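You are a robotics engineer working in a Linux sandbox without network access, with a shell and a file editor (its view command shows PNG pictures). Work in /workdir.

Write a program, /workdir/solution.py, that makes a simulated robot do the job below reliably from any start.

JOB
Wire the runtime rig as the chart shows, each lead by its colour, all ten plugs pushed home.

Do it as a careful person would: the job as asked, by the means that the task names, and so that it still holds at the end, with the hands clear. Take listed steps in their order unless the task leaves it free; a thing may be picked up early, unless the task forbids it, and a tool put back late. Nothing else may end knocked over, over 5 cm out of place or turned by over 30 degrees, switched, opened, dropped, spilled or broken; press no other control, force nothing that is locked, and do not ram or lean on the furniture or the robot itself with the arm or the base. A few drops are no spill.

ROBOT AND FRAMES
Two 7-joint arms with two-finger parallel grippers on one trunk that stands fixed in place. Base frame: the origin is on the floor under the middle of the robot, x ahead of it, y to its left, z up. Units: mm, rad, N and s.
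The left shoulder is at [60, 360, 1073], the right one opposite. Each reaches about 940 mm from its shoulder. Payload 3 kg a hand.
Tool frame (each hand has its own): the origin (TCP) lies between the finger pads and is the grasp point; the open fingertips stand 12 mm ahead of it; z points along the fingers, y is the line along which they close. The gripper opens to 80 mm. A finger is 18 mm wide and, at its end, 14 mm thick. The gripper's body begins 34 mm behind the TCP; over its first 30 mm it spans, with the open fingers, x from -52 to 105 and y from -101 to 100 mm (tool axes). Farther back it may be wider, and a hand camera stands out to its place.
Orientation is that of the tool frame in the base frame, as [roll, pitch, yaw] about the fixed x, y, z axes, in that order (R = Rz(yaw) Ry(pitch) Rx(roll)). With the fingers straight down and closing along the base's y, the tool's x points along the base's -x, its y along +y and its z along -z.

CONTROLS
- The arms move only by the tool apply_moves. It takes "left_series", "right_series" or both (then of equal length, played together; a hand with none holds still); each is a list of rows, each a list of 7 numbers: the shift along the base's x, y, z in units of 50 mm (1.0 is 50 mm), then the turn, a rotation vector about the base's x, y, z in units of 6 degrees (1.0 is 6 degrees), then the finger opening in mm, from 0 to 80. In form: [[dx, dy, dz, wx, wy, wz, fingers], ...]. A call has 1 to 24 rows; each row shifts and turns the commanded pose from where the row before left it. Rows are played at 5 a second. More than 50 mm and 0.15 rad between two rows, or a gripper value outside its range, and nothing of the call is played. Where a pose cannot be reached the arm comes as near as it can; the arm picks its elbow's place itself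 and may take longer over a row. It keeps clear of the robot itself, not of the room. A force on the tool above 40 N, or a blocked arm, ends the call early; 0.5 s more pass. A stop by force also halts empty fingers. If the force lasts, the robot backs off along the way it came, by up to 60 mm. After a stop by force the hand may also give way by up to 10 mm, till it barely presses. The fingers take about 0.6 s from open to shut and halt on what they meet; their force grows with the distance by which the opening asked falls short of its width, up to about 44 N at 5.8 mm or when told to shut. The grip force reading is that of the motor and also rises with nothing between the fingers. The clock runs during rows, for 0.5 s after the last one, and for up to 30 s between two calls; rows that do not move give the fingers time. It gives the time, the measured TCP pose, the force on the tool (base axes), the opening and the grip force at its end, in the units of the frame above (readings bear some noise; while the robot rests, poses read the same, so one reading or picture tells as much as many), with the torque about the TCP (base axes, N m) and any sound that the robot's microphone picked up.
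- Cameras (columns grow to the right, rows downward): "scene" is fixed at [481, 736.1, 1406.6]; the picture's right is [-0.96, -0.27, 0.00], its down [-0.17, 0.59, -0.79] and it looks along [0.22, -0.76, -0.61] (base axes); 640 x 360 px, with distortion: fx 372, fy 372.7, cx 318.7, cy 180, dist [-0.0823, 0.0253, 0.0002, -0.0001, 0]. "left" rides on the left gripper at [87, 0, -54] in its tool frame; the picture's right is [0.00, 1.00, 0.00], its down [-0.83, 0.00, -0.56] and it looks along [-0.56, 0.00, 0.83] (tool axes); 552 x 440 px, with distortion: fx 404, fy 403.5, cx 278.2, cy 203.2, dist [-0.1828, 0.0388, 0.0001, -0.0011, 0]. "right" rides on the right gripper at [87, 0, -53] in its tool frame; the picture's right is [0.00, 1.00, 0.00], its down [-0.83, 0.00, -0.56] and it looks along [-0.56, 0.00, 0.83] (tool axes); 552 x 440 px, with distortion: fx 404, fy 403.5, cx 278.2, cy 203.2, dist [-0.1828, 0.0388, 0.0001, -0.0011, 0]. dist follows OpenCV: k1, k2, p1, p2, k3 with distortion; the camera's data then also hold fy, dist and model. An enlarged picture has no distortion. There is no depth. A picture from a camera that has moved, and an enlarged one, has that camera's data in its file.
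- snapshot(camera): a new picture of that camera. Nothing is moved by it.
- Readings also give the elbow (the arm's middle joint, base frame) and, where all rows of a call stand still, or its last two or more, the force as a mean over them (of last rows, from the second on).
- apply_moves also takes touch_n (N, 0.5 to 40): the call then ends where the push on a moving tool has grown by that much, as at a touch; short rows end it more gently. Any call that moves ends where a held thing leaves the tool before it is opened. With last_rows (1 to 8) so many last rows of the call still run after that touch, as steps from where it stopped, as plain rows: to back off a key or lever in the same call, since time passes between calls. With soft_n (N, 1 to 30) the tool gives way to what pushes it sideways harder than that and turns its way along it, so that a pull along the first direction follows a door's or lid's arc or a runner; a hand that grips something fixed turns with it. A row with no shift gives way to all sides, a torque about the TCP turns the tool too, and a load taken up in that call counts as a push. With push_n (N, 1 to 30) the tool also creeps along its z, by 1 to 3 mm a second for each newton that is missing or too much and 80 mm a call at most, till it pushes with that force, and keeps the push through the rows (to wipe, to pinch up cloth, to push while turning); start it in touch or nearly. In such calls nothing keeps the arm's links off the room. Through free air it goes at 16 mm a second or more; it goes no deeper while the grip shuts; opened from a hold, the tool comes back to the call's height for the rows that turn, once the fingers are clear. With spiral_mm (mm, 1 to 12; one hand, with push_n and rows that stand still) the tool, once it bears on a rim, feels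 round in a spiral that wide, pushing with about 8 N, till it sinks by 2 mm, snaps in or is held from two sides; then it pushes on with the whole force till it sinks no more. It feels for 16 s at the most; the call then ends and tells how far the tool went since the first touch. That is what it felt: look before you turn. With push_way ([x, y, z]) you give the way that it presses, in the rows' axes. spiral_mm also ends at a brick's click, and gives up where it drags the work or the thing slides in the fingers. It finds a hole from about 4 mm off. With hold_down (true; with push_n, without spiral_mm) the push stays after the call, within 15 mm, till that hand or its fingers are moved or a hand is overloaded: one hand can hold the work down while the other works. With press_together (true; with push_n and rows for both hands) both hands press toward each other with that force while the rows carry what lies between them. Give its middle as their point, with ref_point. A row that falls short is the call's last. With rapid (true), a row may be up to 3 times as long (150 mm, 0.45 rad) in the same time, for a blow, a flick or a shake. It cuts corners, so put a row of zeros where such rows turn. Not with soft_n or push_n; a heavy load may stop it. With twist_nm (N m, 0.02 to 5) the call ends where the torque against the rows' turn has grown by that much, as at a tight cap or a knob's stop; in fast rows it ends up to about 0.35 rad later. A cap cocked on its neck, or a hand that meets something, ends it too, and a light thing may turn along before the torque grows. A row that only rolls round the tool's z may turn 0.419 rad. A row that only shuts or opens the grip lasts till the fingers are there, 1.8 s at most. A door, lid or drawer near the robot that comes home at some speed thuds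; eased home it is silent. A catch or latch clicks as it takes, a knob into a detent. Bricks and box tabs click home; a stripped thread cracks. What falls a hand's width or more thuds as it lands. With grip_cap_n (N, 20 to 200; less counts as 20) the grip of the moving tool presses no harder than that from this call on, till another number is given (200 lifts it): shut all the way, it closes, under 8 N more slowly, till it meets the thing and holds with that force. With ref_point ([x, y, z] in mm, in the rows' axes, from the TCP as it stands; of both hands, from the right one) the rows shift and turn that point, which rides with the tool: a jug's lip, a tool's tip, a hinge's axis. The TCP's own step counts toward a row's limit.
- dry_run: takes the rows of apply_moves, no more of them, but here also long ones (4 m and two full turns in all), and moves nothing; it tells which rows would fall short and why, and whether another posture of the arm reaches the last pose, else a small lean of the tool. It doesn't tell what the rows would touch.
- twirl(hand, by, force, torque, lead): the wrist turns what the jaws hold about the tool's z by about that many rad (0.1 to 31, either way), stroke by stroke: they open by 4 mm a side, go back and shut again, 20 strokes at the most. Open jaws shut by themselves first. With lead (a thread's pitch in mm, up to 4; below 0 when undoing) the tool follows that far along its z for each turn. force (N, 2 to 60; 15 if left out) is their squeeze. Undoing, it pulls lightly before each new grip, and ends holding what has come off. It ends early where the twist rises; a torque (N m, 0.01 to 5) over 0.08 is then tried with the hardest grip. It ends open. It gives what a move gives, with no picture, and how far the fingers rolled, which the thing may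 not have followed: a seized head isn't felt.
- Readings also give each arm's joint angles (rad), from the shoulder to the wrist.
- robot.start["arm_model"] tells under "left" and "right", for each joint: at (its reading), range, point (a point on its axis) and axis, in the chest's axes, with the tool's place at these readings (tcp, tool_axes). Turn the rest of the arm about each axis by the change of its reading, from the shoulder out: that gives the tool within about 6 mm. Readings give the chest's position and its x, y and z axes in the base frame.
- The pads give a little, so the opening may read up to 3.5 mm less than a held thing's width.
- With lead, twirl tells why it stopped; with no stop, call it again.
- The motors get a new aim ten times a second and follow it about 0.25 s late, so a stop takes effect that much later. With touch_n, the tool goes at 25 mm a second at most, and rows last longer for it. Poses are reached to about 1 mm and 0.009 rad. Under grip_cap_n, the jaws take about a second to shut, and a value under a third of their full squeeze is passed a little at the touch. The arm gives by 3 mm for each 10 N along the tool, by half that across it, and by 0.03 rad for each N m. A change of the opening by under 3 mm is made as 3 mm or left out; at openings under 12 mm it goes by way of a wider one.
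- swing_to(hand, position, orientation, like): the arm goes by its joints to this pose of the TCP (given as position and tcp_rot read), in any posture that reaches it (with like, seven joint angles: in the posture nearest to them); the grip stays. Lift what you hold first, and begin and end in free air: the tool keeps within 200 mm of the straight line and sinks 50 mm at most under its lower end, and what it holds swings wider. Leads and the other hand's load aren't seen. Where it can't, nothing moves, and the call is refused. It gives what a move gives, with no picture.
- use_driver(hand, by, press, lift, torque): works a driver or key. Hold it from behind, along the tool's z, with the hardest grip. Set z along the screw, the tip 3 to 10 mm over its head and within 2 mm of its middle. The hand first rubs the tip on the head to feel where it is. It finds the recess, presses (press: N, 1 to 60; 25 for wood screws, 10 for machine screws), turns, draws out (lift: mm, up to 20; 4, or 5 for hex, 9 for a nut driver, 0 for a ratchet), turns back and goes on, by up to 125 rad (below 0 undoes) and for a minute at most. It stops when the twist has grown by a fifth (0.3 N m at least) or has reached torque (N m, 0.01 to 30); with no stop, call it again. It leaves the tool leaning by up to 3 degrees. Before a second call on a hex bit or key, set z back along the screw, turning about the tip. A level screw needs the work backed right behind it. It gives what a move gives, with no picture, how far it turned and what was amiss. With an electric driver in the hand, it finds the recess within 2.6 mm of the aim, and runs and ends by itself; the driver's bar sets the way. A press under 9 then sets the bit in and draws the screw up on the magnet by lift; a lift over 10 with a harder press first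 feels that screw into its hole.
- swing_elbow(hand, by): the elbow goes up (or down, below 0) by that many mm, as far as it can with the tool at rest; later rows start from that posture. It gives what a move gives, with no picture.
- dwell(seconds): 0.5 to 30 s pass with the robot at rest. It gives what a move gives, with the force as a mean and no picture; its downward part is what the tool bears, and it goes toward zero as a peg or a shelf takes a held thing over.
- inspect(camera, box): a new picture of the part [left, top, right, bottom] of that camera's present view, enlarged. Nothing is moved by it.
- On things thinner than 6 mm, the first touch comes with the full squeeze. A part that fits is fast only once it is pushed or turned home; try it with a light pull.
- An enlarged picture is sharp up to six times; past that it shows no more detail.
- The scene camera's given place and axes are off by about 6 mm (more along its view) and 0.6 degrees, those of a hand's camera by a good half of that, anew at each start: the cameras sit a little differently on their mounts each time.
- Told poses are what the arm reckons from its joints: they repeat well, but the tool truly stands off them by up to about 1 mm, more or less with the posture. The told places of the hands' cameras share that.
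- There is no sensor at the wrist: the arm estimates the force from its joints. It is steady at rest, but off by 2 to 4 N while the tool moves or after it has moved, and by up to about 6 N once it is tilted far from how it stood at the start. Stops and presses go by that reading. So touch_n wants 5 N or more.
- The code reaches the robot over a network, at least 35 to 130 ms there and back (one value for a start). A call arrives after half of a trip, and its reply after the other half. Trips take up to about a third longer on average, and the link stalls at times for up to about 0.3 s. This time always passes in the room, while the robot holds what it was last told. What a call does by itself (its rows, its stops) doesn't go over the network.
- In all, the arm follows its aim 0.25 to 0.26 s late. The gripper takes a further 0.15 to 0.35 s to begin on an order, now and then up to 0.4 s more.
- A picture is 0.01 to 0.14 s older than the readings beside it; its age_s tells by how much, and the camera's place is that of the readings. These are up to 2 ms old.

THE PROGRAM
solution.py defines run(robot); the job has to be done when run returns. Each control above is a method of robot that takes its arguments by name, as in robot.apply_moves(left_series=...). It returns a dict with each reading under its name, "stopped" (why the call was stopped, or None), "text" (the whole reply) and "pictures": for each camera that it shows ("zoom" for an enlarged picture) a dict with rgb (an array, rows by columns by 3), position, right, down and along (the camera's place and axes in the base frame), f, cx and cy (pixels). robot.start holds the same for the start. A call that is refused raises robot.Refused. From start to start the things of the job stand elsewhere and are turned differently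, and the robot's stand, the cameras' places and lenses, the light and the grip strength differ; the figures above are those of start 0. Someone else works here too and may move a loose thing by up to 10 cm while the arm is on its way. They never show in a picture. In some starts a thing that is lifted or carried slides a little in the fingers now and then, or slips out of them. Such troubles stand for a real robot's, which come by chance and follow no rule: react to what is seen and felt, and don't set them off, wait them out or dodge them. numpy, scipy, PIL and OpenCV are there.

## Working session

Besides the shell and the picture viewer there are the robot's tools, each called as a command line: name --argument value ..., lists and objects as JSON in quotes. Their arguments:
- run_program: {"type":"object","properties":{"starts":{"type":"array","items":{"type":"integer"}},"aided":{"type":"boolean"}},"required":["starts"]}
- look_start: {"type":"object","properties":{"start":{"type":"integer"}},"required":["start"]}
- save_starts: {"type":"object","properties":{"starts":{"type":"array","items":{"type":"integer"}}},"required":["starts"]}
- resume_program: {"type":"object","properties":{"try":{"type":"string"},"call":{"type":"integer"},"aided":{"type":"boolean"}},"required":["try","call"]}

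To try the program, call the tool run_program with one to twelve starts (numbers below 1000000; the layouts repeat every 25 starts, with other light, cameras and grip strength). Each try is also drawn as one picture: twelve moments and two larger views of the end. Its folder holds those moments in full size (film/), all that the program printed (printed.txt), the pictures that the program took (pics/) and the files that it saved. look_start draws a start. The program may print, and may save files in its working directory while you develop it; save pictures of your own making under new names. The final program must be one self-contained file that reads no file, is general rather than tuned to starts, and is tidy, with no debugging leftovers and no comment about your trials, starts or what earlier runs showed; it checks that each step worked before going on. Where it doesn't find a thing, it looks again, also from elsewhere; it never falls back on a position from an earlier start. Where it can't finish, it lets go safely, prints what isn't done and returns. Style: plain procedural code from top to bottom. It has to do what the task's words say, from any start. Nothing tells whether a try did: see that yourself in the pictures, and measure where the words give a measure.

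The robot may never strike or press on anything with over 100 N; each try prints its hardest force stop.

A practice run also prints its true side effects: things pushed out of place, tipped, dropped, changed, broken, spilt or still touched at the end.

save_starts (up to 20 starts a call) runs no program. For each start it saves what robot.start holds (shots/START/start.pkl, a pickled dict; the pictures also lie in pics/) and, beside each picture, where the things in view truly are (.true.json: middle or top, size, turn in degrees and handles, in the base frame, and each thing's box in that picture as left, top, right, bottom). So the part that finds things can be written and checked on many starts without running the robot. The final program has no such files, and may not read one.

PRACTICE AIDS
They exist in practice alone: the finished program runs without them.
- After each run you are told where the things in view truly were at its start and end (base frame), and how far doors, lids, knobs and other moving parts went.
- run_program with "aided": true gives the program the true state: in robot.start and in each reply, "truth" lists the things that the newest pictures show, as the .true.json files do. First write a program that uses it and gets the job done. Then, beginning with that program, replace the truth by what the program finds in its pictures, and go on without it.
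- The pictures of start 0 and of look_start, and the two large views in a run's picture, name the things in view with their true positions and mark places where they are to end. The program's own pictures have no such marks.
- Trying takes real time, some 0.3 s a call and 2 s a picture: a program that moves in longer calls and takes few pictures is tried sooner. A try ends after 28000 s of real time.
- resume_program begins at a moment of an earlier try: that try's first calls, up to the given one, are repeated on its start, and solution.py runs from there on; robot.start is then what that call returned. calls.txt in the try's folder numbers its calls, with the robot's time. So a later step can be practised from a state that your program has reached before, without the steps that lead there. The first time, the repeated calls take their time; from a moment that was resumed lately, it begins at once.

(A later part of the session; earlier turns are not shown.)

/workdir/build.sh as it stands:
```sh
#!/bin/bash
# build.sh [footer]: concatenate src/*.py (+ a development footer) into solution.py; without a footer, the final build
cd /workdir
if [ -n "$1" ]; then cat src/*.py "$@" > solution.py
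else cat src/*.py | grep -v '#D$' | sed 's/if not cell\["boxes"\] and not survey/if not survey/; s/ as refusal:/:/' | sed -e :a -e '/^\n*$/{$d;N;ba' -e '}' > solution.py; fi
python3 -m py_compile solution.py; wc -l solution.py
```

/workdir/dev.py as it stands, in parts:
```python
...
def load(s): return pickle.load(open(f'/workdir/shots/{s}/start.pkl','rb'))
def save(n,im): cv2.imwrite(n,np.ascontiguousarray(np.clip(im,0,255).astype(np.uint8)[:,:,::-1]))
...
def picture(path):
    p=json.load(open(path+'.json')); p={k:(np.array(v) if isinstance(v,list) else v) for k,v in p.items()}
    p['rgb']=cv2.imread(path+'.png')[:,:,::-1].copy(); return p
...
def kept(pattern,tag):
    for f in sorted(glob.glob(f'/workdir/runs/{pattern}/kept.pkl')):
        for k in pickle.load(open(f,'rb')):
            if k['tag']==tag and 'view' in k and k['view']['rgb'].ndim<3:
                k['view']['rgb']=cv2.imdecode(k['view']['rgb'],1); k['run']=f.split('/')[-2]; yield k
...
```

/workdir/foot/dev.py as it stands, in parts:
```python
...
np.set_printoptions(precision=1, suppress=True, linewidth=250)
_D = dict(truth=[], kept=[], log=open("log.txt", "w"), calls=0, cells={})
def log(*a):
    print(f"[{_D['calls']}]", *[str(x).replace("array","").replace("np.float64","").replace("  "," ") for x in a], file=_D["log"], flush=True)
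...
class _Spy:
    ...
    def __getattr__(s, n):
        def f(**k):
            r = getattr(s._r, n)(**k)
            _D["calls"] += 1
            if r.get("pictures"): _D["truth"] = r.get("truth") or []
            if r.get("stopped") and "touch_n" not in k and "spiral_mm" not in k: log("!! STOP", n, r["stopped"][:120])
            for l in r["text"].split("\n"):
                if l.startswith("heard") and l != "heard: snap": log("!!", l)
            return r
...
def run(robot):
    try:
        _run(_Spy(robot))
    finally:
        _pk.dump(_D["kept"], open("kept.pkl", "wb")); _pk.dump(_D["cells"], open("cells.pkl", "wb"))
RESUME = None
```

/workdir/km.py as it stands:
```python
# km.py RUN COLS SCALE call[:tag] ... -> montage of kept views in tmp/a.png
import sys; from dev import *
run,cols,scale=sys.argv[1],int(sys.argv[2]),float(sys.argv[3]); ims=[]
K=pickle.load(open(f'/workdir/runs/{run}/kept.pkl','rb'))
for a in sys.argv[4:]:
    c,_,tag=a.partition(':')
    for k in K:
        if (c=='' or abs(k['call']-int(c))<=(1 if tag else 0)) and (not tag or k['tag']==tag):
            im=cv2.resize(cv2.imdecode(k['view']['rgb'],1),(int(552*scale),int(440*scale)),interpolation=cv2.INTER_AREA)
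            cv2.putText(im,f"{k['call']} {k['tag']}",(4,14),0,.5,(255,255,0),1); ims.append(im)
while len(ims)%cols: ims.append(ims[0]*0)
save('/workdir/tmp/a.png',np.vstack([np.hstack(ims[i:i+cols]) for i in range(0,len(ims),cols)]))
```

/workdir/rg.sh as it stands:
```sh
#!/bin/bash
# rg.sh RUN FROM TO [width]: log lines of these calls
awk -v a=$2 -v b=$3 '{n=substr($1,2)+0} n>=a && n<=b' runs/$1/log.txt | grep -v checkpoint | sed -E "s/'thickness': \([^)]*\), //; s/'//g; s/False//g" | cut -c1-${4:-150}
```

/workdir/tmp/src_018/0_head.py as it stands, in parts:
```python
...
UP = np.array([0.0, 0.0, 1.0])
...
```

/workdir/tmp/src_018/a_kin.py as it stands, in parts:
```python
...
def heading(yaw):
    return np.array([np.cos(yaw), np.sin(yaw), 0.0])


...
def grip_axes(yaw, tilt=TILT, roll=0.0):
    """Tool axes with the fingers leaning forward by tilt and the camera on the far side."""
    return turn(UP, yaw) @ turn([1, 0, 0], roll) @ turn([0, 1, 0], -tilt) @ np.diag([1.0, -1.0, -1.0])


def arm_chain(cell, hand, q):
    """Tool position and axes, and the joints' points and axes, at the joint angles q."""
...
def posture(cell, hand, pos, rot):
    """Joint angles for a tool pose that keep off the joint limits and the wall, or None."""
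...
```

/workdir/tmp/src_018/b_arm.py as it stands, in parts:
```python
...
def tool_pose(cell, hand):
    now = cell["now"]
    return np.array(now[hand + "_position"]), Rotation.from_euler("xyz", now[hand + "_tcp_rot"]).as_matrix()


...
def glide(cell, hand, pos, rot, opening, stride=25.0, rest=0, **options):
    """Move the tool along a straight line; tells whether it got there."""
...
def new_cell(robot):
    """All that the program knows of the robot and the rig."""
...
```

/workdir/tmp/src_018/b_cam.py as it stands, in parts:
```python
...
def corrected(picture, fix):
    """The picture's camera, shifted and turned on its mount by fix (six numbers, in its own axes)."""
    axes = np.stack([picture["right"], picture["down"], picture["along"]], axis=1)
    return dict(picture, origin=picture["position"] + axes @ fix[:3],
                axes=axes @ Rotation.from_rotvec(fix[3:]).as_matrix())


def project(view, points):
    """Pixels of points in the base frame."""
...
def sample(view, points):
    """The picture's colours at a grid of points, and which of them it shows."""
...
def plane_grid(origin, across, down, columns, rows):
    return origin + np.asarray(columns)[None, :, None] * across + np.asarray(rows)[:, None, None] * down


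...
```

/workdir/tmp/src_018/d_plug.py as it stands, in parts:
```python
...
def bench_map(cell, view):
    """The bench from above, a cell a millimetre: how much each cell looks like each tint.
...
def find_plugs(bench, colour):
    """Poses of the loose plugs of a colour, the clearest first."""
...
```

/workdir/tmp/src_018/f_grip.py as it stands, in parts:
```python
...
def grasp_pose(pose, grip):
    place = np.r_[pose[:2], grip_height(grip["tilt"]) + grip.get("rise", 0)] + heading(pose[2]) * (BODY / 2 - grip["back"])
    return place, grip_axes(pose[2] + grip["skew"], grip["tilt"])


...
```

```bash
cd /workdir && ls runs/018_start19/film runs/018_start19/pics | head -40; sed -n '309,313p;318,321p' runs/018_start19/calls.txt | cut -c1-400; cat dev.py
```

```text
runs/018_start19/film:
00_0s.png
01_70s.png
02_92s.png
03_131s.png
04_172s.png
05_214s.png
06_272s.png
07_347s.png
08_441s.png
09_583s.png
10_734s.png
11_870s.png

runs/018_start19/pics:
000_left.json
000_left.png
000_right.json
000_right.png
000_scene.json
000_scene.png
002_left.json
002_left.png
005_right.json
005_right.png
009_right.json
009_right.png
011_right.json
011_right.png
015_left.json
015_left.png
017_left.json
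017_left.png
062_right.json
062_right.png
066_left.json
066_left.png
070_left.json
070_left.png
078_left.json
309 484.2 s snapshot
310 489.2 s apply_moves
311 490.5 s apply_moves
312 491.9 s apply_moves
313 493.0 s apply_moves
318 508.1 s snapshot
319 513.2 s apply_moves
320 515.3 s apply_moves
321 516.9 s apply_moves
import glob,json,pickle,time,os
for _f in sorted(glob.glob('/workdir/src/*.py')): exec(compile(open(_f).read(),_f,'exec'))
def load(s): return pickle.load(open(f'/workdir/shots/{s}/start.pkl','rb'))
def save(n,im): cv2.imwrite(n,np.ascontiguousarray(np.clip(im,0,255).astype(np.uint8)[:,:,::-1]))
def truth_start(s):
    T={}
    for c in ['scene','left','right']:
        for t in json.load(open(f'/workdir/shots/{s}/pics/000_{c}.true.json'))['things']: T[(t['name'],tuple(t['centre']))]=t
    return list(T.values())
BN={'bench supply':'supply','driver box':'driver','light sphere':'sphere','runtime logger':'logger'}
def true_face(t):
    y=np.radians(t['yaw']+90); return np.r_[(np.array(t['centre'])-heading(y)*t['size'][1]/2)[:2],y]
np.set_printoptions(precision=2,suppress=True,linewidth=200)
def surveys():
    for f in sorted(glob.glob('/workdir/runs/*/survey.pkl'),key=lambda f:(f.split('/')[-2][:3],int(f.split('start')[1].split('/')[0]))):
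        yield f.split('/')[-2],pickle.load(open(f,'rb'))
def picture(path):
    p=json.load(open(path+'.json')); p={k:(np.array(v) if isinstance(v,list) else v) for k,v in p.items()}
    p['rgb']=cv2.imread(path+'.png')[:,:,::-1].copy(); return p
def hand_view(path,opening=40,fix=np.zeros(6)):
    v=corrected(picture(path),fix)
    cam=np.array([[0,1,0],[-.83,0,-.56],[-.56,0,.83]]).T
    u,_,w=np.linalg.svd(np.stack([v['right'],v['down'],v['along']],1)@np.linalg.inv(cam)); rot=u@w
    return dict(v,tool=(v['position']-rot@np.array([87,0,-54]),rot),opening=opening)
SC=[]
def kept(pattern,tag):
    for f in sorted(glob.glob(f'/workdir/runs/{pattern}/kept.pkl')):
        for k in pickle.load(open(f,'rb')):
            if k['tag']==tag and 'view' in k and k['view']['rgb'].ndim<3:
                k['view']['rgb']=cv2.imdecode(k['view']['rgb'],1); k['run']=f.split('/')[-2]; yield k
def log(*a): pass
def keep(*a,**k): pass
```

View /workdir/runs/018_start19/film.png

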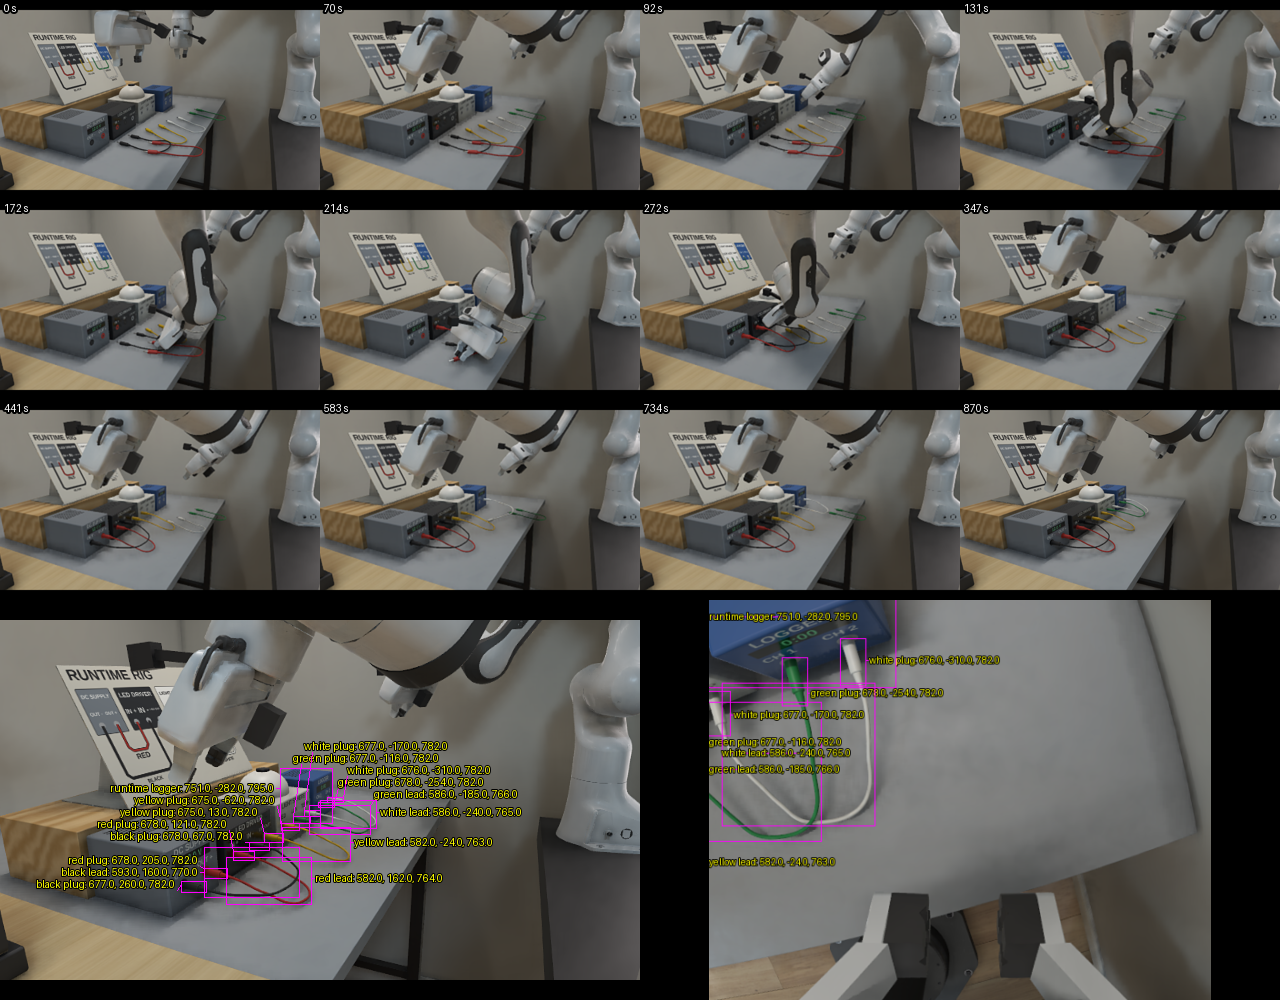

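```bash
cd /workdir && cat > t20.py <<'E'
from dev import *
import sys
def cellof(run,call):
    C=pickle.load(open(f'runs/{run}/cells.pkl','rb')); k=max(c for c in C if c<=call); return C[k]
for run,call,hand,pos,yaw in [('018_start19',311,'right',(575,-112,790),68),('018_start19',311,'right',(575,-112,756),68),('018_start19',311,'right',(589,-130,830),0)]:
    cell=cellof(run,call)
    rot=grip_axes(np.radians(yaw)); q=posture(cell,hand,np.array(pos,float),rot)
    print('wall',cell['wall'],'q',q); print(arm_chain(cell,hand,q)[2])
E
python3 t20.py; ./rg.sh 018_start21 330 352 200;  ./rg.sh 018_start19 445 460 200
```

```text
wall -564.0275758285095 q [-0.52  1.02  0.69  1.89 -2.32 -0.23 -2.15]
[[  60.   -360.1  1073.1 ]
 [  60.   -360.1  1073.1 ]
 [ 294.59 -493.   1237.96]
 [ 349.34 -463.37 1183.84]
 [ 576.72 -304.9   905.59]
 [ 576.72 -304.9   905.59]
 [ 549.07 -176.34  861.99]]
wall -564.0275758285095 q [-0.52  1.13  0.72  1.82 -2.49 -0.2  -2.03]
[[  60.   -360.1  1073.1 ]
 [  60.   -360.1  1073.1 ]
 [ 307.87 -502.42 1207.93]
 [ 357.82 -468.62 1151.64]
 [ 583.81 -300.87  877.73]
 [ 583.81 -300.87  877.73]
 [ 549.09 -176.32  828.  ]]
wall -564.0275758285095 q [-0.35  0.58  0.75  2.24 -2.2   0.62 -0.91]
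[[  60.   -360.1  1073.1 ]
 [  60.   -360.1  1073.1 ]
 [ 223.43 -419.45 1337.  ]
 [ 290.01 -383.92 1303.69]
 [ 484.27 -199.34 1016.58]
 [ 484.27 -199.34 1016.58]
 [ 519.56 -130.    901.96]]
[330] foreign 0.0 [np.int32(3), np.int32(8)]
[333] foreign 9.25 [np.int32(19)]
[333] SNAGGED
[336] DRAW 20
[339] !! STOP apply_moves stopped in row 2 (right hand): the arm was blocked; the commanded pose is now the measured one
[339] MISS
[341] seek green -265 [[625.2, -260.2, 25.3, 88.9], [574.3, -214.4, 25.4, 84.0]] true [[577, -213, 746, 26, 0], [629, -259, 746, 25, 0]]
[341] plan green (sphere, LUX) 0.0 [[574.3, -214.4, 25.4, 84.0]] {tilt: 0.56, back: 23.0, skew: 0.0, opening: 23.5, cost: 1.69, roll: 0.0, hand: right}
[341] plan green (logger, CH 1) 2.0 [[625.2, -260.2, 25.3, 88.9]] None
[344] close [[574.1, -214.7, 25.4, 90.9], [625.1, -260.9, 25.5, 83.7]] true [[577, -213, 746, 26, 0], [629, -259, 746, 25, 0]]
[344] replan {tilt: 0.56, back: 23.0, skew: 0.0, opening: 23.5, cost: 1.69, roll: 0.0, hand: right}
[347] down [-0.  2.6 4.3] [0.9, 0.0, 2.1] True
[349] shut 9.8 [-0.1, 1.2, 2.2] -0.4
[350] !! STOP apply_moves stopped in row 2 (right hand): the arm was blocked; the commanded pose is now the measured one
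[445] seek green -247 [[557.8, -134.8, 55.4, 85.3]] true [[560, -134, 746, 55, 0], [678, -254, 782, 0, 1]]
[445] plan green (sphere, LUX) 0.0 [[557.8, -134.8, 55.4, 85.3]] {tilt: 0.66, back: 23.0, skew: 0.0, opening: 23.5, cost: 0.85, roll: 0.0, hand: right}
[448] close [[557.0, -136.3, 55.4, 91.9]] true [[560, -134, 746, 55, 0], [678, -254, 782, 0, 1]]
[448] replan {tilt: 0.66, back: 23.0, skew: 0.0, opening: 23.5, cost: 0.97, roll: 0.0, hand: right}
[451] down [0. 1.2 3.1] [-1.6, 0.2, 1.4] True
[453] shut 9.7 [-0.1, 0.4, 2.0] 0.9
[454] !! STOP apply_moves stopped in row 2 (right hand): the arm was blocked (forearm on something outside); the commanded pose is now the measure
[458] !! STOP apply_moves stopped in row 2 (right hand): the arm was blocked; the commanded pose is now the measured one
[458] MISS
[460] seek green -135 [[555.4, -133.4, 58.3, 85.9]] true [[558, -132, 746, 58, 0], [678, -254, 782, 0, 1]]
[460] plan green (sphere, LUX) 0.0 [[555.4, -133.4, 58.3, 85.9]] {tilt: 0.66, back: 23.0, skew: 0.0, opening: 23.5, cost: 5.86, roll: 0.0, hand: right}
```

```bash
cd /workdir && ls runs/018_start19/pics | grep right.png | tr '\n' ' '; cat > t21.py <<'E'
from dev import *
import sys
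# wall lines drawn in the right camera's pictures: y = logger - d at the floor and at the bench's height
ims=[]
for run in sys.argv[1:]:
    C=pickle.load(open(f'runs/{run}/cells.pkl','rb')); cell=C[min(C)]
    for n in ('005','009'):
        v=corrected(picture(f'runs/{run}/pics/{n}_right'),cell['fix']['right']); im=v['rgb'].copy()
        y=cell['boxes']['logger'][1]-285
        for z,c in ((0,(255,0,0)),(740,(0,255,0))):
            P=project(v,np.array([[x,y,z] for x in range(-200,1200,25)],float))
            for p in P: cv2.circle(im,tuple(np.int32(p)),1,c,-1)
        ims.append(im)
save('tmp/a.png',np.vstack([np.hstack(ims[i:i+2]) for i in range(0,len(ims),2)]))
E
python3 t21.py 018_start19 018_start21
```

```text
000_right.png 005_right.png 009_right.png 011_right.png 062_right.png 237_right.png 239_right.png 273_right.png 277_right.png 284_right.png 285_right.png 288_right.png 306_right.png 308_right.png 312_right.png 319_right.png 320_right.png 323_right.png 340_right.png 343_right.png 350_right.png 353_right.png 360_right.png 362_right.png 366_right.png 372_right.png 374_right.png 376_right.png 380_right.png 387_right.png 388_right.png 396_right.png 399_right.png 401_right.png 403_right.png 405_right.png 408_right.png 416_right.png 417_right.png 420_right.png 438_right.png 440_right.png 443_right.png 445_right.png 450_right.png 452_right.png 455_right.png 458_right.png 465_right.png 466_right.png 469_right.png 489_right.png 492_right.png 499_right.png 504_right.png 508_right.png 515_right.png 516_right.png 519_right.png 539_right.png 541_right.png 
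```

View /workdir/tmp/a.png

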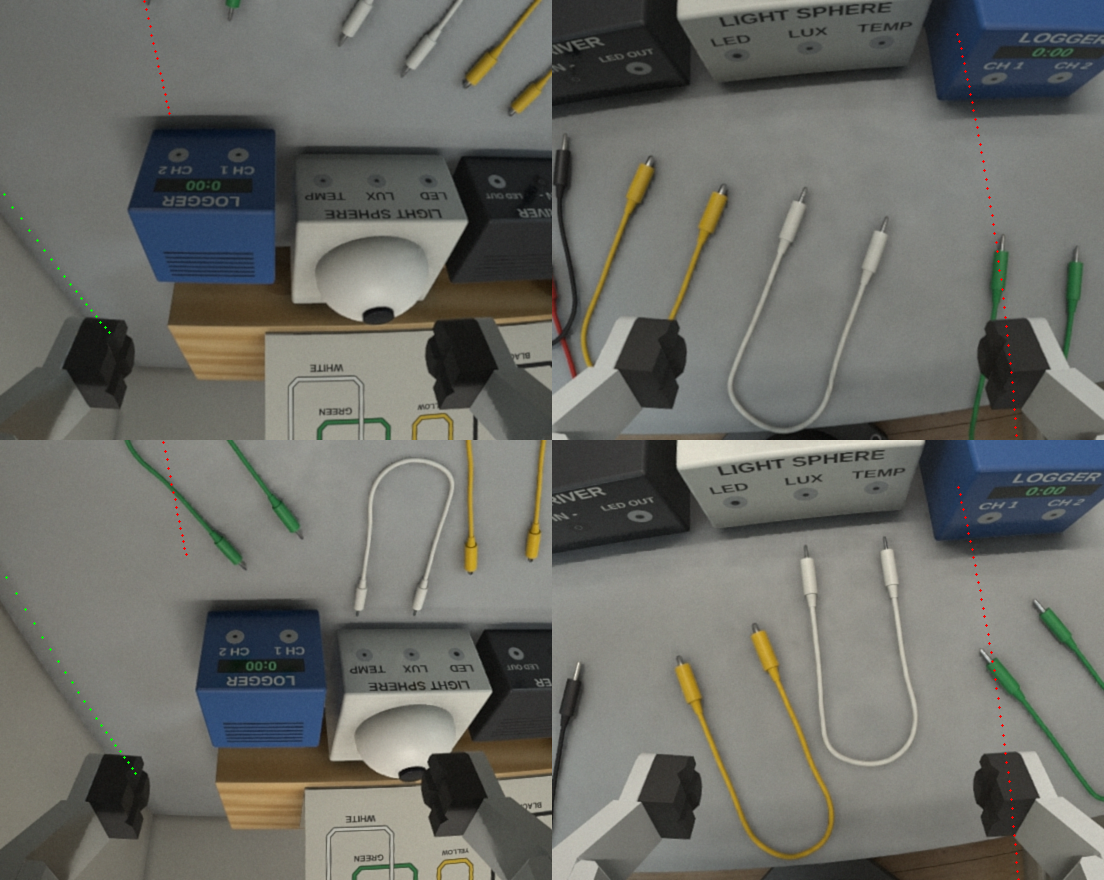

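```bash
cd /workdir && python3 - <<'E'
from ed import *
import re
s=open('foot/dev.py').read()
s=s.replace("""            _D["calls"] += 1
""","""            _D["calls"] += 1
            _D["trace"].append(dict(call=_D["calls"], name=n, stopped=r.get("stopped"), **{k: r.get(k) for k in r if k.startswith(("left_", "right_")) or k == "time"}))
""").replace("calls=0, cells={})","calls=0, cells={}, trace=[])").replace("""_pk.dump(_D["cells"], open("cells.pkl", "wb"))""","""_pk.dump(_D["cells"], open("cells.pkl", "wb")); _pk.dump(_D["trace"], open("trace.pkl", "wb"))""")
open('foot/dev.py','w').write(s)
E
cat ed.py; cat > foot/t_elbow.py <<'E'
def _run(robot):
    cell = new_cell(robot)
    cells = _pk.load(open("/workdir/runs/018_start19/cells.pkl", "rb")); k = max(c for c in cells if c <= 309)
    cell.update({a: b for a, b in cells[k].items() if a != "aim"})
    def tell(tag):
        q = np.array(cell["now"]["right_joint angles"]); _, _, P, A = arm_chain(cell, "right", q)
        print(tag, cell["now"]["stopped"] and cell["now"]["stopped"][30:80], "z", round(tool_pose(cell, "right")[0][2]), "q", q.round(2).tolist(), "p2", P[2].round(), "p3", P[3].round(), "a3", A[3].round(2).tolist(), "p5", P[5].round(), cell["now"]["right_elbow"])
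    tell("start")
    pos, rot = tool_pose(cell, "right")
    for dz in range(5, 56, 5):
        glide(cell, "right", pos - UP * dz, rot, 24); tell(dz)
        if cell["now"]["stopped"]: break
    p = robot.snapshot(camera="scene")
    glide(cell, "right", pos, rot, 24); tell("up")
    for by in (20, 20, 20):
        cell["now"] = robot.swing_elbow(hand="right", by=by); tell("elbow")
E
./build.sh foot/dev.py foot/t_elbow.py
```

```text
def sub(p,a,b,n=1):
    s=open(p).read(); assert a in s,(p,a); open(p,'w').write(s.replace(a,b,n))
def between(p,a,b,new):
    s=open(p).read(); i=s.index(a); j=s.index(b,i+1) if b else len(s); open(p,'w').write(s[:i]+new+s[j:])
1592 solution.py
```

resume_program --try "018_start19" --call 309 --aided true

```text
start 19: the program ran to its end; ended at 493 s after 10 calls; force stops 0; side effects: none; picture: runs/019_start19/film.png
truly, at the start (base frame, mm): black lead middle [538.0, 132.0, 744.0]; black plug middle [637.0, 166.0, 746.0], turned -94.0 degrees; black plug middle [633.0, 101.0, 746.0], turned -94.0 degrees; red lead middle [434.0, 123.0, 743.0]; red plug middle [522.0, 180.0, 746.0], turned -76.0 degrees; red plug middle [538.0, 116.0, 746.0], turned -76.0 degrees; yellow lead middle [508.0, 40.0, 743.0]; yellow plug middle [609.0, 28.0, 746.0], turned -116.0 degrees; yellow plug middle [580.0, -31.0, 746.0], turned -116.0 degrees; green lead middle [413.0, -255.0, 742.0]; green plug middle [516.0, -247.0, 746.0], turned -105.0 degrees; green plug middle [499.0, -311.0, 746.0], turned -104.0 degrees; white lead middle [467.0, -81.0, 743.0]; white plug middle [569.0, -93.0, 746.0], turned -116.0 degrees; white plug middle [540.0, -153.0, 746.0], turned -116.0 degrees; runtime logger middle [715.0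, -281.0, 795.0], turned -91.0 degrees
truly, at the end (base frame, mm): black lead middle [593.0, 160.0, 770.0]; black plug middle [677.0, 260.0, 782.0], turned -89.0 degrees; black plug middle [678.0, 67.0, 782.0], turned -90.0 degrees; red lead middle [582.0, 162.0, 764.0]; red plug middle [678.0, 205.0, 782.0], turned -90.0 degrees; red plug middle [678.0, 121.0, 782.0], turned -90.0 degrees; yellow lead middle [582.0, -24.0, 764.0]; yellow plug middle [675.0, 13.0, 782.0], turned -89.0 degrees; yellow plug middle [675.0, -62.0, 782.0], turned -91.0 degrees; green lead middle [413.0, -255.0, 742.0]; green plug middle [516.0, -248.0, 746.0], turned -105.0 degrees; green plug middle [499.0, -311.0, 746.0], turned -104.0 degrees; white lead middle [558.0, -250.0, 760.0]; white plug middle [577.0, -110.0, 746.0], turned -22.0 degrees; light sphere middle [770.0, -117.0, 817.0], turned -90.0 degrees; runtime logger middle [751.0, -282.0, 795.0], turned -90.0 degrees
start None z 812 q [-0.43, 0.86, 0.53, 2.07, -1.7, -0.34, -2.68] p2 [ 278. -459. 1279.] p3 [ 338. -440. 1225.] a3 [0.06, 0.92, 0.38] p5 [ 532. -319.  906.] [338.0, -440.0, 1224.0]
5 None z 806 q [-0.44, 0.88, 0.55, 2.07, -1.68, -0.33, -2.72] p2 [ 281. -465. 1274.] p3 [ 339. -445. 1219.] a3 [0.07, 0.91, 0.4] p5 [ 529. -319.  899.] [339.1, -444.9, 1219.0]
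10 None z 802 q [-0.46, 0.9, 0.56, 2.07, -1.67, -0.31, -2.75] p2 [ 282. -469. 1269.] p3 [ 341. -449. 1214.] a3 [0.08, 0.91, 0.42] p5 [ 527. -318.  894.] [340.9, -449.0, 1213.7]
15 None z 796 q [-0.48, 0.92, 0.57, 2.08, -1.65, -0.3, -2.79] p2 [ 284. -476. 1263.] p3 [ 342. -455. 1208.] a3 [0.09, 0.9, 0.43] p5 [ 524. -320.  887.] [342.1, -455.0, 1208.1]
20 None z 792 q [-0.5, 0.95, 0.6, 2.08, -1.63, -0.27, -2.84] p2 [ 285. -483. 1257.] p3 [ 342. -461. 1202.] a3 [0.11, 0.88, 0.46] p5 [ 520. -318.  882.] [341.8, -461.0, 1202.0]
25  the arm was blocked (forearm on something outside z 786 q [-0.61, 1.03, 0.71, 2.09, -1.64, -0.17, -2.91] p2 [ 283. -515. 1235.] p3 [ 340. -490. 1181.] a3 [0.16, 0.81, 0.56] p5 [ 513. -315.  875.] [339.0, -489.9, 1181.0]
up  the arm was blocked (forearm on something outside z 789 q [-0.61, 1.03, 0.72, 2.1, -1.65, -0.16, -2.9] p2 [ 282. -516. 1235.] p3 [ 339. -490. 1182.] a3 [0.16, 0.81, 0.57] p5 [ 513. -312.  878.] [338.9, -489.9, 1181.8]
elbow None z 789 q [-0.57, 1.01, 0.68, 2.08, -1.69, -0.19, -2.83] p2 [ 285. -505. 1241.] p3 [ 341. -480. 1187.] a3 [0.14, 0.83, 0.53] p5 [ 520. -313.  880.] [341.2, -480.0, 1186.8]
elbow None z 789 q [-0.57, 1.01, 0.68, 2.08, -1.69, -0.19, -2.83] p2 [ 285. -505. 1241.] p3 [ 341. -480. 1187.] a3 [0.14, 0.83, 0.53] p5 [ 519. -314.  879.] [341.2, -480.0, 1186.8]
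elbow None z 789 q [-0.57, 1.01, 0.68, 2.08, -1.69, -0.19, -2.83] p2 [ 285. -505. 1241.] p3 [ 341. -480. 1187.] a3 [0.14, 0.83, 0.53] p5 [ 519. -314.  879.] [341.2, -480.0, 1186.8]
```

```bash
cd /workdir && cat > t20.py <<'E'
from dev import *
def cellof(run,call):
    C=pickle.load(open(f'runs/{run}/cells.pkl','rb')); k=max(c for c in C if c<=call); return C[k]
cell=cellof('018_start19',311); hand='right'
print(cell['arms'][hand]['range'].T)
rot=grip_axes(np.radians(67.8))
for z in (812,800,790,770,756): print(z,posture(cell,hand,np.array((575-3,-112-7.4,z),float),rot))
q=np.array([-0.43, 0.86, 0.53, 2.07, -1.7, -0.34, -2.68]); pos,rot=arm_chain(cell,hand,q)[:2]; print(pos)
for dz in range(5,60,5):
    for _ in range(3):
        at,ax,P,A=arm_chain(cell,hand,q)
        miss=np.r_[(pos-UP*dz-at)/300,Rotation.from_matrix(rot@ax.T).as_rotvec()]
        J=np.vstack([np.cross(A,at-P).T/300,A.T]); q=q+np.linalg.pinv(J)@miss
    print(dz,q,P[3],np.linalg.svd(J)[1][-1].round(3))
E
python3 t20.py
```

```text
[[-2.86 -1.73 -2.86  0.1  -2.86 -0.58 -3.65]
 [ 2.86  1.73  2.86  3.04  2.86  3.12  2.08]]
812 [-0.43  0.86  0.53  2.07 -1.71 -0.34 -2.68]
800 [-0.54  0.98  0.69  1.94 -2.22 -0.24 -2.25]
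790 [-0.54  1.03  0.72  1.9  -2.4  -0.22 -2.08]
770 [-0.55  1.09  0.73  1.86 -2.51 -0.2  -2.  ]
756 [-0.55  1.13  0.73  1.83 -2.56 -0.19 -1.98]
[ 573.47 -121.48  812.04]
5 [-0.45  0.88  0.55  2.07 -1.68 -0.32 -2.72] [ 338.61 -446.36 1220.01] 0.058
10 [-0.47  0.9   0.56  2.08 -1.66 -0.31 -2.76] [ 339.73 -452.03 1214.32] 0.048
15 [-0.49  0.93  0.59  2.08 -1.64 -0.28 -2.81] [ 340.5  -459.01 1207.93] 0.036
20 [-0.54  0.96  0.63  2.1  -1.6  -0.25 -2.88] [ 340.37 -469.72 1199.68] 0.016
25 [-0.61  1.01  0.7   2.13 -1.52 -0.18 -3.02] [ 341.35 -471.77 1195.65] 0.013
30 [-0.44  0.92  0.53  2.1  -1.48 -0.33 -2.95] [ 340.2  -482.21 1188.09] 0.021
35 [-0.42  0.94  0.51  2.11 -1.42 -0.34 -3.01] [ 347.82 -445.01 1201.93] 0.058
40 [-0.41  0.94  0.49  2.11 -1.39 -0.35 -3.04] [ 349.74 -442.16 1199.45] 0.066
45 [-0.39  0.95  0.48  2.11 -1.37 -0.36 -3.06] [ 351.64 -439.44 1196.76] 0.073
50 [-0.38  0.96  0.47  2.1  -1.35 -0.37 -3.08] [ 353.52 -436.92 1193.89] 0.079
55 [-0.37  0.97  0.45  2.1  -1.33 -0.38 -3.1 ] [ 355.35 -434.58 1190.84] 0.084
```

```bash
cd /workdir && cat > t20.py <<'E'
from dev import *
import sys
def trace(cell,hand,rot,stops):
    q=posture(cell,hand,stops[0],rot)
    if q is None: return None
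    out=[]
    for a,b in zip(stops,stops[1:]):
      for p in np.linspace(a,b,12):
        for _ in range(2):
            at,ax,P,A=arm_chain(cell,hand,q)
            miss=np.r_[(p-at)/300,Rotation.from_matrix(rot@ax.T).as_rotvec()]
            J=np.vstack([np.cross(A,at-P).T/300,A.T]); q=q+np.linalg.pinv(J)@miss
        low,high=cell['arms'][hand]['range'].T
        out.append((np.linalg.svd(J)[1][-1], P[3,1]-cell['wall'], P[3,1]-cell['wall']-60*abs(A[3,1])-55, P[5,1]-cell['wall'], np.minimum(q-low,high-q).min()))
    return np.min(out,0)
for run in sorted(glob.glob('runs/018_start*')):
    C=pickle.load(open(run+'/cells.pkl','rb')); cell=C[min(C)]
    K=pickle.load(open(run+'/kept.pkl','rb'))
    G=[(k['call'],k['grip']) for k in K if k['tag']=='lifted']
    for call,g in G:
        pos,rot=grasp_pose(g['pose'],g); r=trace(cell,g['hand'],rot,[pos+UP*55,pos])
        if r is None or r[0]<0.1 or r[2]<15 or r[3]<110: print(run[9:],call,g['hand'],(g['pose']*[1,1,57.3]).round(),round(g['tilt']*57.3),round(g['skew']*57.3),r if r is None else r.round(3).tolist())
    print(run,len(G))
E
python3 t20.py
```

```text
runs/018_start15 11
runs/018_start18 11
start19 349 right [ 575. -113.   68.] 44 0 [0.083, 82.787, -19.488, 260.864, 0.287]
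start19 455 right [ 557. -136.   55.] 38 0 [0.252, 88.773, -15.412, 262.238, 0.201]
start19 470 right [ 555. -134.   59.] 38 0 [0.241, 88.839, -15.458, 258.81, 0.261]
runs/018_start19 13
runs/018_start2 12
runs/018_start20 13
start21 295 right [676. -85.  47.] 44 -10 [0.212, 111.875, 6.273, 283.129, 0.228]
start21 329 right [ 587. -210.   33.] 32 -10 [0.18, 103.327, -8.841, 204.842, 0.252]
start21 351 right [ 574. -215.   25.] 32 0 [0.192, 96.609, -15.259, 202.837, 0.192]
start21 366 right [ 625. -260.   26.] 32 -10 [0.162, 102.203, -11.015, 164.355, 0.303]
start21 390 right [ 662. -198.   17.] 38 0 [0.187, 117.324, 5.371, 219.408, 0.302]
start21 424 right [ 640. -126.   39.] 38 0 [0.196, 102.29, -6.225, 247.812, 0.28]
runs/018_start21 13Traceback (most recent call last):
  File "/workdir/t20.py", line 17, in <module>
    C=pickle.load(open(run+'/cells.pkl','rb')); cell=C[min(C)]
                                                       ~~~^^^
ValueError: min() iterable argument is empty
```

```bash
cd /workdir && cat > t21.py <<'E'
from dev import *
seen=set()
for run in sorted(glob.glob('runs/01[3-8]_start*'),reverse=True):
    s=int(run.split('start')[1])%25
    try: C=pickle.load(open(run+'/cells.pkl','rb')); cell=C[min(C)]; f=sorted(glob.glob(run+'/pics/00[3-7]_right.png'))[0][:-4]
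    except Exception: continue
    if s in seen: continue
    seen.add(s)
    v=corrected(picture(f),cell['fix']['right']); L=cell['boxes']['logger']
    ys=np.arange(-380,-200,1.); xs=np.arange(-60,120,2.)
    p,ok=sample(v,plane_grid(np.r_[L[:2],740],heading(np.pi/2),heading(0),ys,xs))
    g=np.log(p.mean(-1)+2); g[~ok]=np.nan
    d=np.nanmean(g[:,5:-5]-.5*(g[:,:-10]+g[:,10:]),0); d=np.nan_to_num(d)
    print(s,ys[5+d.argmin()],d.min().round(2),'wall y',round(L[1]+ys[5+d.argmin()]),[round(b[1]-L[1]) for b in cell['boxes'].values()],(cell['wall']-L[1]).round())
E
python3 t21.py 2>/dev/null
```

```text
7 -312.0 -0.07 wall y -545 [515, 350, 164, 0] -287.0
24 -312.0 -0.1 wall y -596 [517, 352, 167, 0] -284.0
23 -306.0 -0.12 wall y -550 [526, 360, 175, 0] -277.0
21 -316.0 -0.12 wall y -551 [516, 351, 166, 0] -283.0
20 -289.0 -0.01 wall y -621 [520, 350, 165, 0] -289.0
2 -315.0 -0.08 wall y -547 [510, 350, 165, 0] -286.0
19 -316.0 -0.12 wall y -598 [515, 350, 165, 0] -282.0
18 -261.0 -0.01 wall y -642 [509, 349, 165, 0] -290.0
15 -276.0 -0.02 wall y -658 [515, 350, 165, 0] -284.0
17 -249.0 -0.01 wall y -630 [516, 349, 165, 0] -284.0
16 -311.0 -0.09 wall y -546 [520, 353, 168, 0] -278.0
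14 -316.0 -0.1 wall y -549 [520, 350, 165, 0] -287.0
5 -315.0 -0.13 wall y -547 [519, 348, 165, 0] -284.0
3 -257.0 -0.01 wall y -592 [518, 353, 169, 0] -280.0
0 -308.0 -0.12 wall y -545 [525, 359, 175, 0] -276.0
12 -288.0 -0.0 wall y -621 [524, 351, 165, 0] -287.0
```

```bash
cd /workdir && ./rg.sh 018_start2 14 28 220; echo ...; ./rg.sh 018_start2 218 240 220; echo ...;  ./rg.sh 018_start2 346 376 220
```

```text
[14] calibrated 35 0.45 {supply: ([772.4, 277.9,  8.5]), driver: ([789.2, 118. , -0.1]), sphere: ([789.1, -66.8,  0.1]), logger: ([ 789.5, -231.8,  0. ])}
[16] SHIFT black [[729.2, 155.9, 4.1, 77.3]] {tilt: 0.77, back: 15.0, skew: 0.0, opening: 24.5, cost: 0.78, hand: left, aim: [719.0, 134.0, 756.0]}
[19] close [] true [[731, 156, 746, 4, 0], [730, 90, 746, 7, 0]]
[19] replan None
[19] MISS
[21] SHIFT black [[729.9, 155.7, 4.1, 77.3]] {tilt: 0.77, back: 4.0, skew: 0.0, opening: 24.5, cost: 1.66, hand: left, aim: [730.0, 134.0, 756.0]}
[24] close [[729.2, 155.6, -175.0, 53.2]] true [[731, 156, 746, 4, 0], [730, 90, 746, 7, 0]]
[24] replan None
[24] MISS
[26] SHIFT black [[729.8, 155.8, 4.0, 77.9]] {tilt: 0.77, back: 26.0, skew: 0.0, opening: 24.5, cost: 1.67, hand: left, aim: [708.0, 134.0, 756.0]}
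...
[221] down [ 0.7 -1.  8.2] [-3.4, -1.4, 2.4] True
[223] MISS
[225] seek yellow 100 [[740.1, 123.8, -36.2, 66.3]] true [[740, 122, 751, -32, -19], [775, -13, 782, 0, 0]]
[225] plan yellow (driver, LED OUT) 0.0 [[740.1, 123.8, -36.2, 66.3]] {tilt: 0.77, back: 20.0, skew: 0.56, opening: 37.9, cost: 13.28, roll: 0.0, hand: left}
[228] close [] true [[740, 122, 751, -32, -19], [775, -13, 782, 0, 0]]
[228] replan None
[228] MISS
[230] seek yellow 124 [[738.9, 124.1, -34.4, 64.3]] true [[740, 122, 751, -32, -19], [775, -13, 782, 0, 0]]
[230] plan yellow (driver, LED OUT) 0.0 [[738.9, 124.1, -34.4, 64.3]] {tilt: 0.77, back: 20.0, skew: 0.56, opening: 37.9, cost: 18.47, roll: 0.0, hand: left}
[233] close [] true [[740, 122, 751, -32, -19], [775, -13, 782, 0, 0]]
[233] replan None
[233] MISS
[235] seek yellow 124 [[739.0, 124.1, -34.5, 59.4]] true [[740, 122, 751, -32, -19], [775, -13, 782, 0, 0]]
[237] seek yellow 214 [] true [[740, 122, 751, -32, -19], [775, -13, 782, 0, 0]]
[239] seek yellow 34 [[739.7, 123.5, -38.6, 61.9]] true [[740, 122, 751, -32, -19], [775, -13, 782, 0, 0]]
...
[346] close [[696.8, -191.3, -26.1, 85.2]] true [[777, -121, 782, 0, 0], [699, -192, 746, -26, 0]]
[346] replan {tilt: 0.77, back: 26.0, skew: 0.0, opening: 17.5, cost: 6.31, roll: 0.0, hand: right}
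[349] down [0.3 0.6 8. ] [-2.1, 1.4, 0.9] True
[351] MISS
[353] seek white -191 [[699.6, -191.3, -28.2, 75.6]] true [[777, -121, 782, 0, 0], [700, -193, 746, -29, 0]]
[353] plan white (logger, CH 2) 0.0 [[699.6, -191.3, -28.2, 75.6]] {tilt: 0.77, back: 26.0, skew: 0.0, opening: 17.5, cost: 11.35, roll: 0.0, hand: right}
[356] close [[698.6, -192.1, -28.7, 85.2]] true [[777, -121, 782, 0, 0], [700, -193, 746, -29, 0]]
[356] replan {tilt: 0.77, back: 26.0, skew: 0.0, opening: 17.5, cost: 10.77, roll: 0.0, hand: right}
[359] down [-0.1 0.9 8.6] [-1.3, 1.5, 1.4] True
[361] MISS
[363] seek white -191 [[701.1, -192.1, -29.2, 72.6]] true [[777, -121, 782, 0, 0], [702, -193, 746, -30, 0]]
[363] plan white (logger, CH 2) 0.0 [[701.1, -192.1, -29.2, 72.6]] {tilt: 0.77, back: 20.0, skew: 0.0, opening: 17.5, cost: 14.2, roll: 0.0, hand: right}
[366] close [[699.8, -192.7, -29.2, 84.5]] true [[777, -121, 782, 0, 0], [702, -193, 746, -30, 0]]
[366] replan {tilt: 0.77, back: 20.0, skew: 0.0, opening: 17.5, cost: 13.86, roll: 0.0, hand: right}
[369] down [0.1 0.5 9.5] [-2.1, 1.1, -0.8] True
[371] MISS
[373] seek white -192 [[703.2, -194.1, -30.6, 75.1]] true [[777, -121, 782, 0, 0], [704, -195, 746, -31, 0]]
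[373] plan white (logger, CH 2) 0.0 [[703.2, -194.1, -30.6, 75.1]] {tilt: 0.77, back: 20.0, skew: 0.0, opening: 17.5, cost: 15.05, roll: 0.0, hand: right}
[373] DRAG white [[703.2, -194.1, -30.6, 75.1]] {tilt: 0.0, back: 62.0, skew: 0.0, opening: 23.5, cost: 4.66, pull: [-70.0, 6.0], hand: right}
```

```bash
cd /workdir && python3 km.py 018_start2 3 0.8 19:close 24:close 218:close 228:close 346:close 366:close
```

```text
(no output)
```

View /workdir/tmp/a.png

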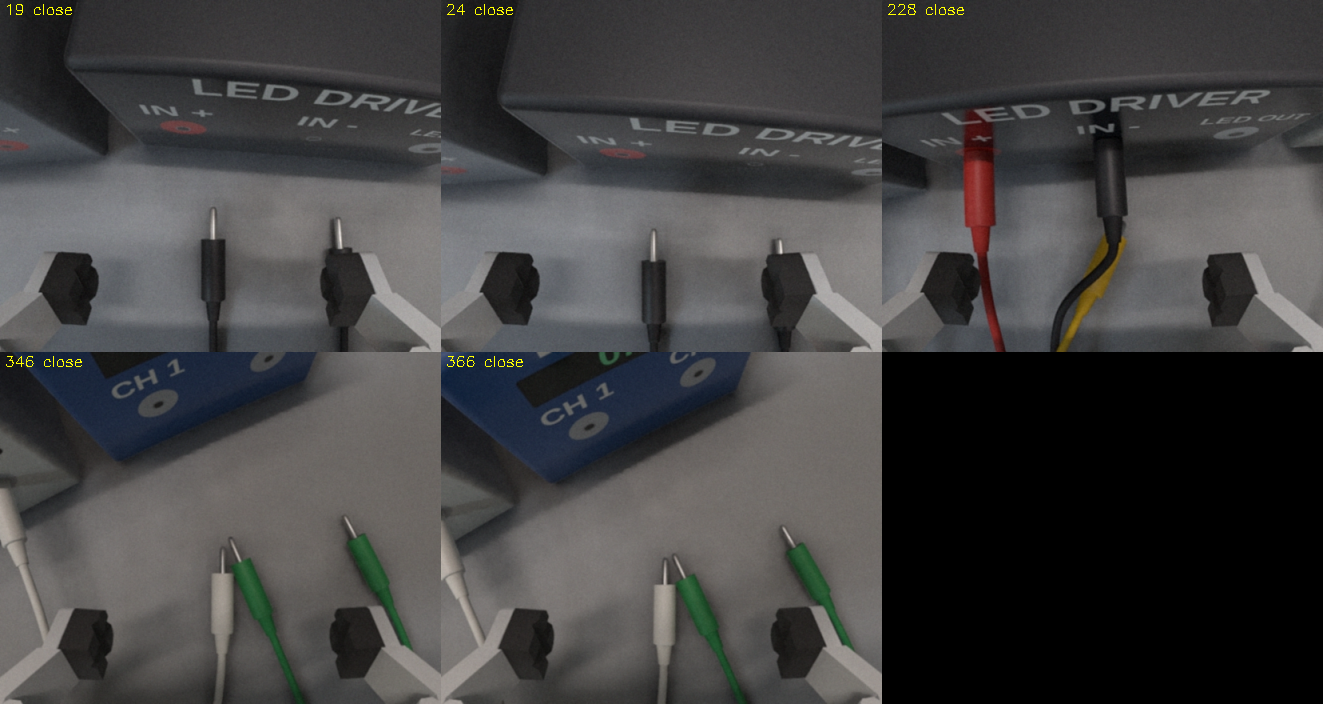

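```bash
cd /workdir && cat t15.py; cat > t22.py <<'E'
from dev import *
import sys
ims=[]
for k in kept('018_start2','close'):
    if k['call'] in (19,24,29):
        b=bench_map(k['cell'],k['view']); n=len(b['black'])
        grid=plane_grid(np.r_[b['corner'],746],heading(0),heading(np.pi/2),np.arange(n),np.arange(n))
        col=sample(k['view'],grid)[0]
        ims.append(np.vstack([col,np.dstack([b['black'],b['shadow'],b['doubt']])*255]))
        print(k['call'],[(p['pose'],p['likeness']) for p in find_plugs(b,'black')], n)
h=min(i.shape[0] for i in ims)
save('tmp/a.png',cv2.resize(np.hstack([i[:h] for i in ims]),None,fx=1.6,fy=1.6))
E
python3 t22.py
```

```text
import sys; from dev import *
def log(*a): pass
run,call,col=sys.argv[1],int(sys.argv[2]),sys.argv[3]
for k in kept(run,sys.argv[4] if len(sys.argv)>4 else 'seek'):
    if k['call']==call:
        b=bench_map(k['cell'],k['view']); import dev; dev.PLUG_LIKENESS=0.3
        print([(p['pose']*[1,1,57.3],round(p['likeness'],2)) for p in find_plugs(b,col)], b['corner'])
        n=len(b[col]); g=plane_grid(np.r_[b['corner'],746],heading(0),heading(np.pi/2),np.arange(n),np.arange(n))
        im=np.hstack([sample(k['view'],g)[0], 255*np.dstack([b[col],b[col]*.5,b['doubt']])])
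        save('/workdir/tmp/a.png',cv2.resize(im,None,fx=1.2,fy=1.2))
19 [] 287
24 [(array([729.2 , 155.61,  -3.05]), np.float64(0.5317494869232178))] 287
29 [(array([728.32, 155.56,   0.08]), np.float64(0.8917832374572754))] 287
```

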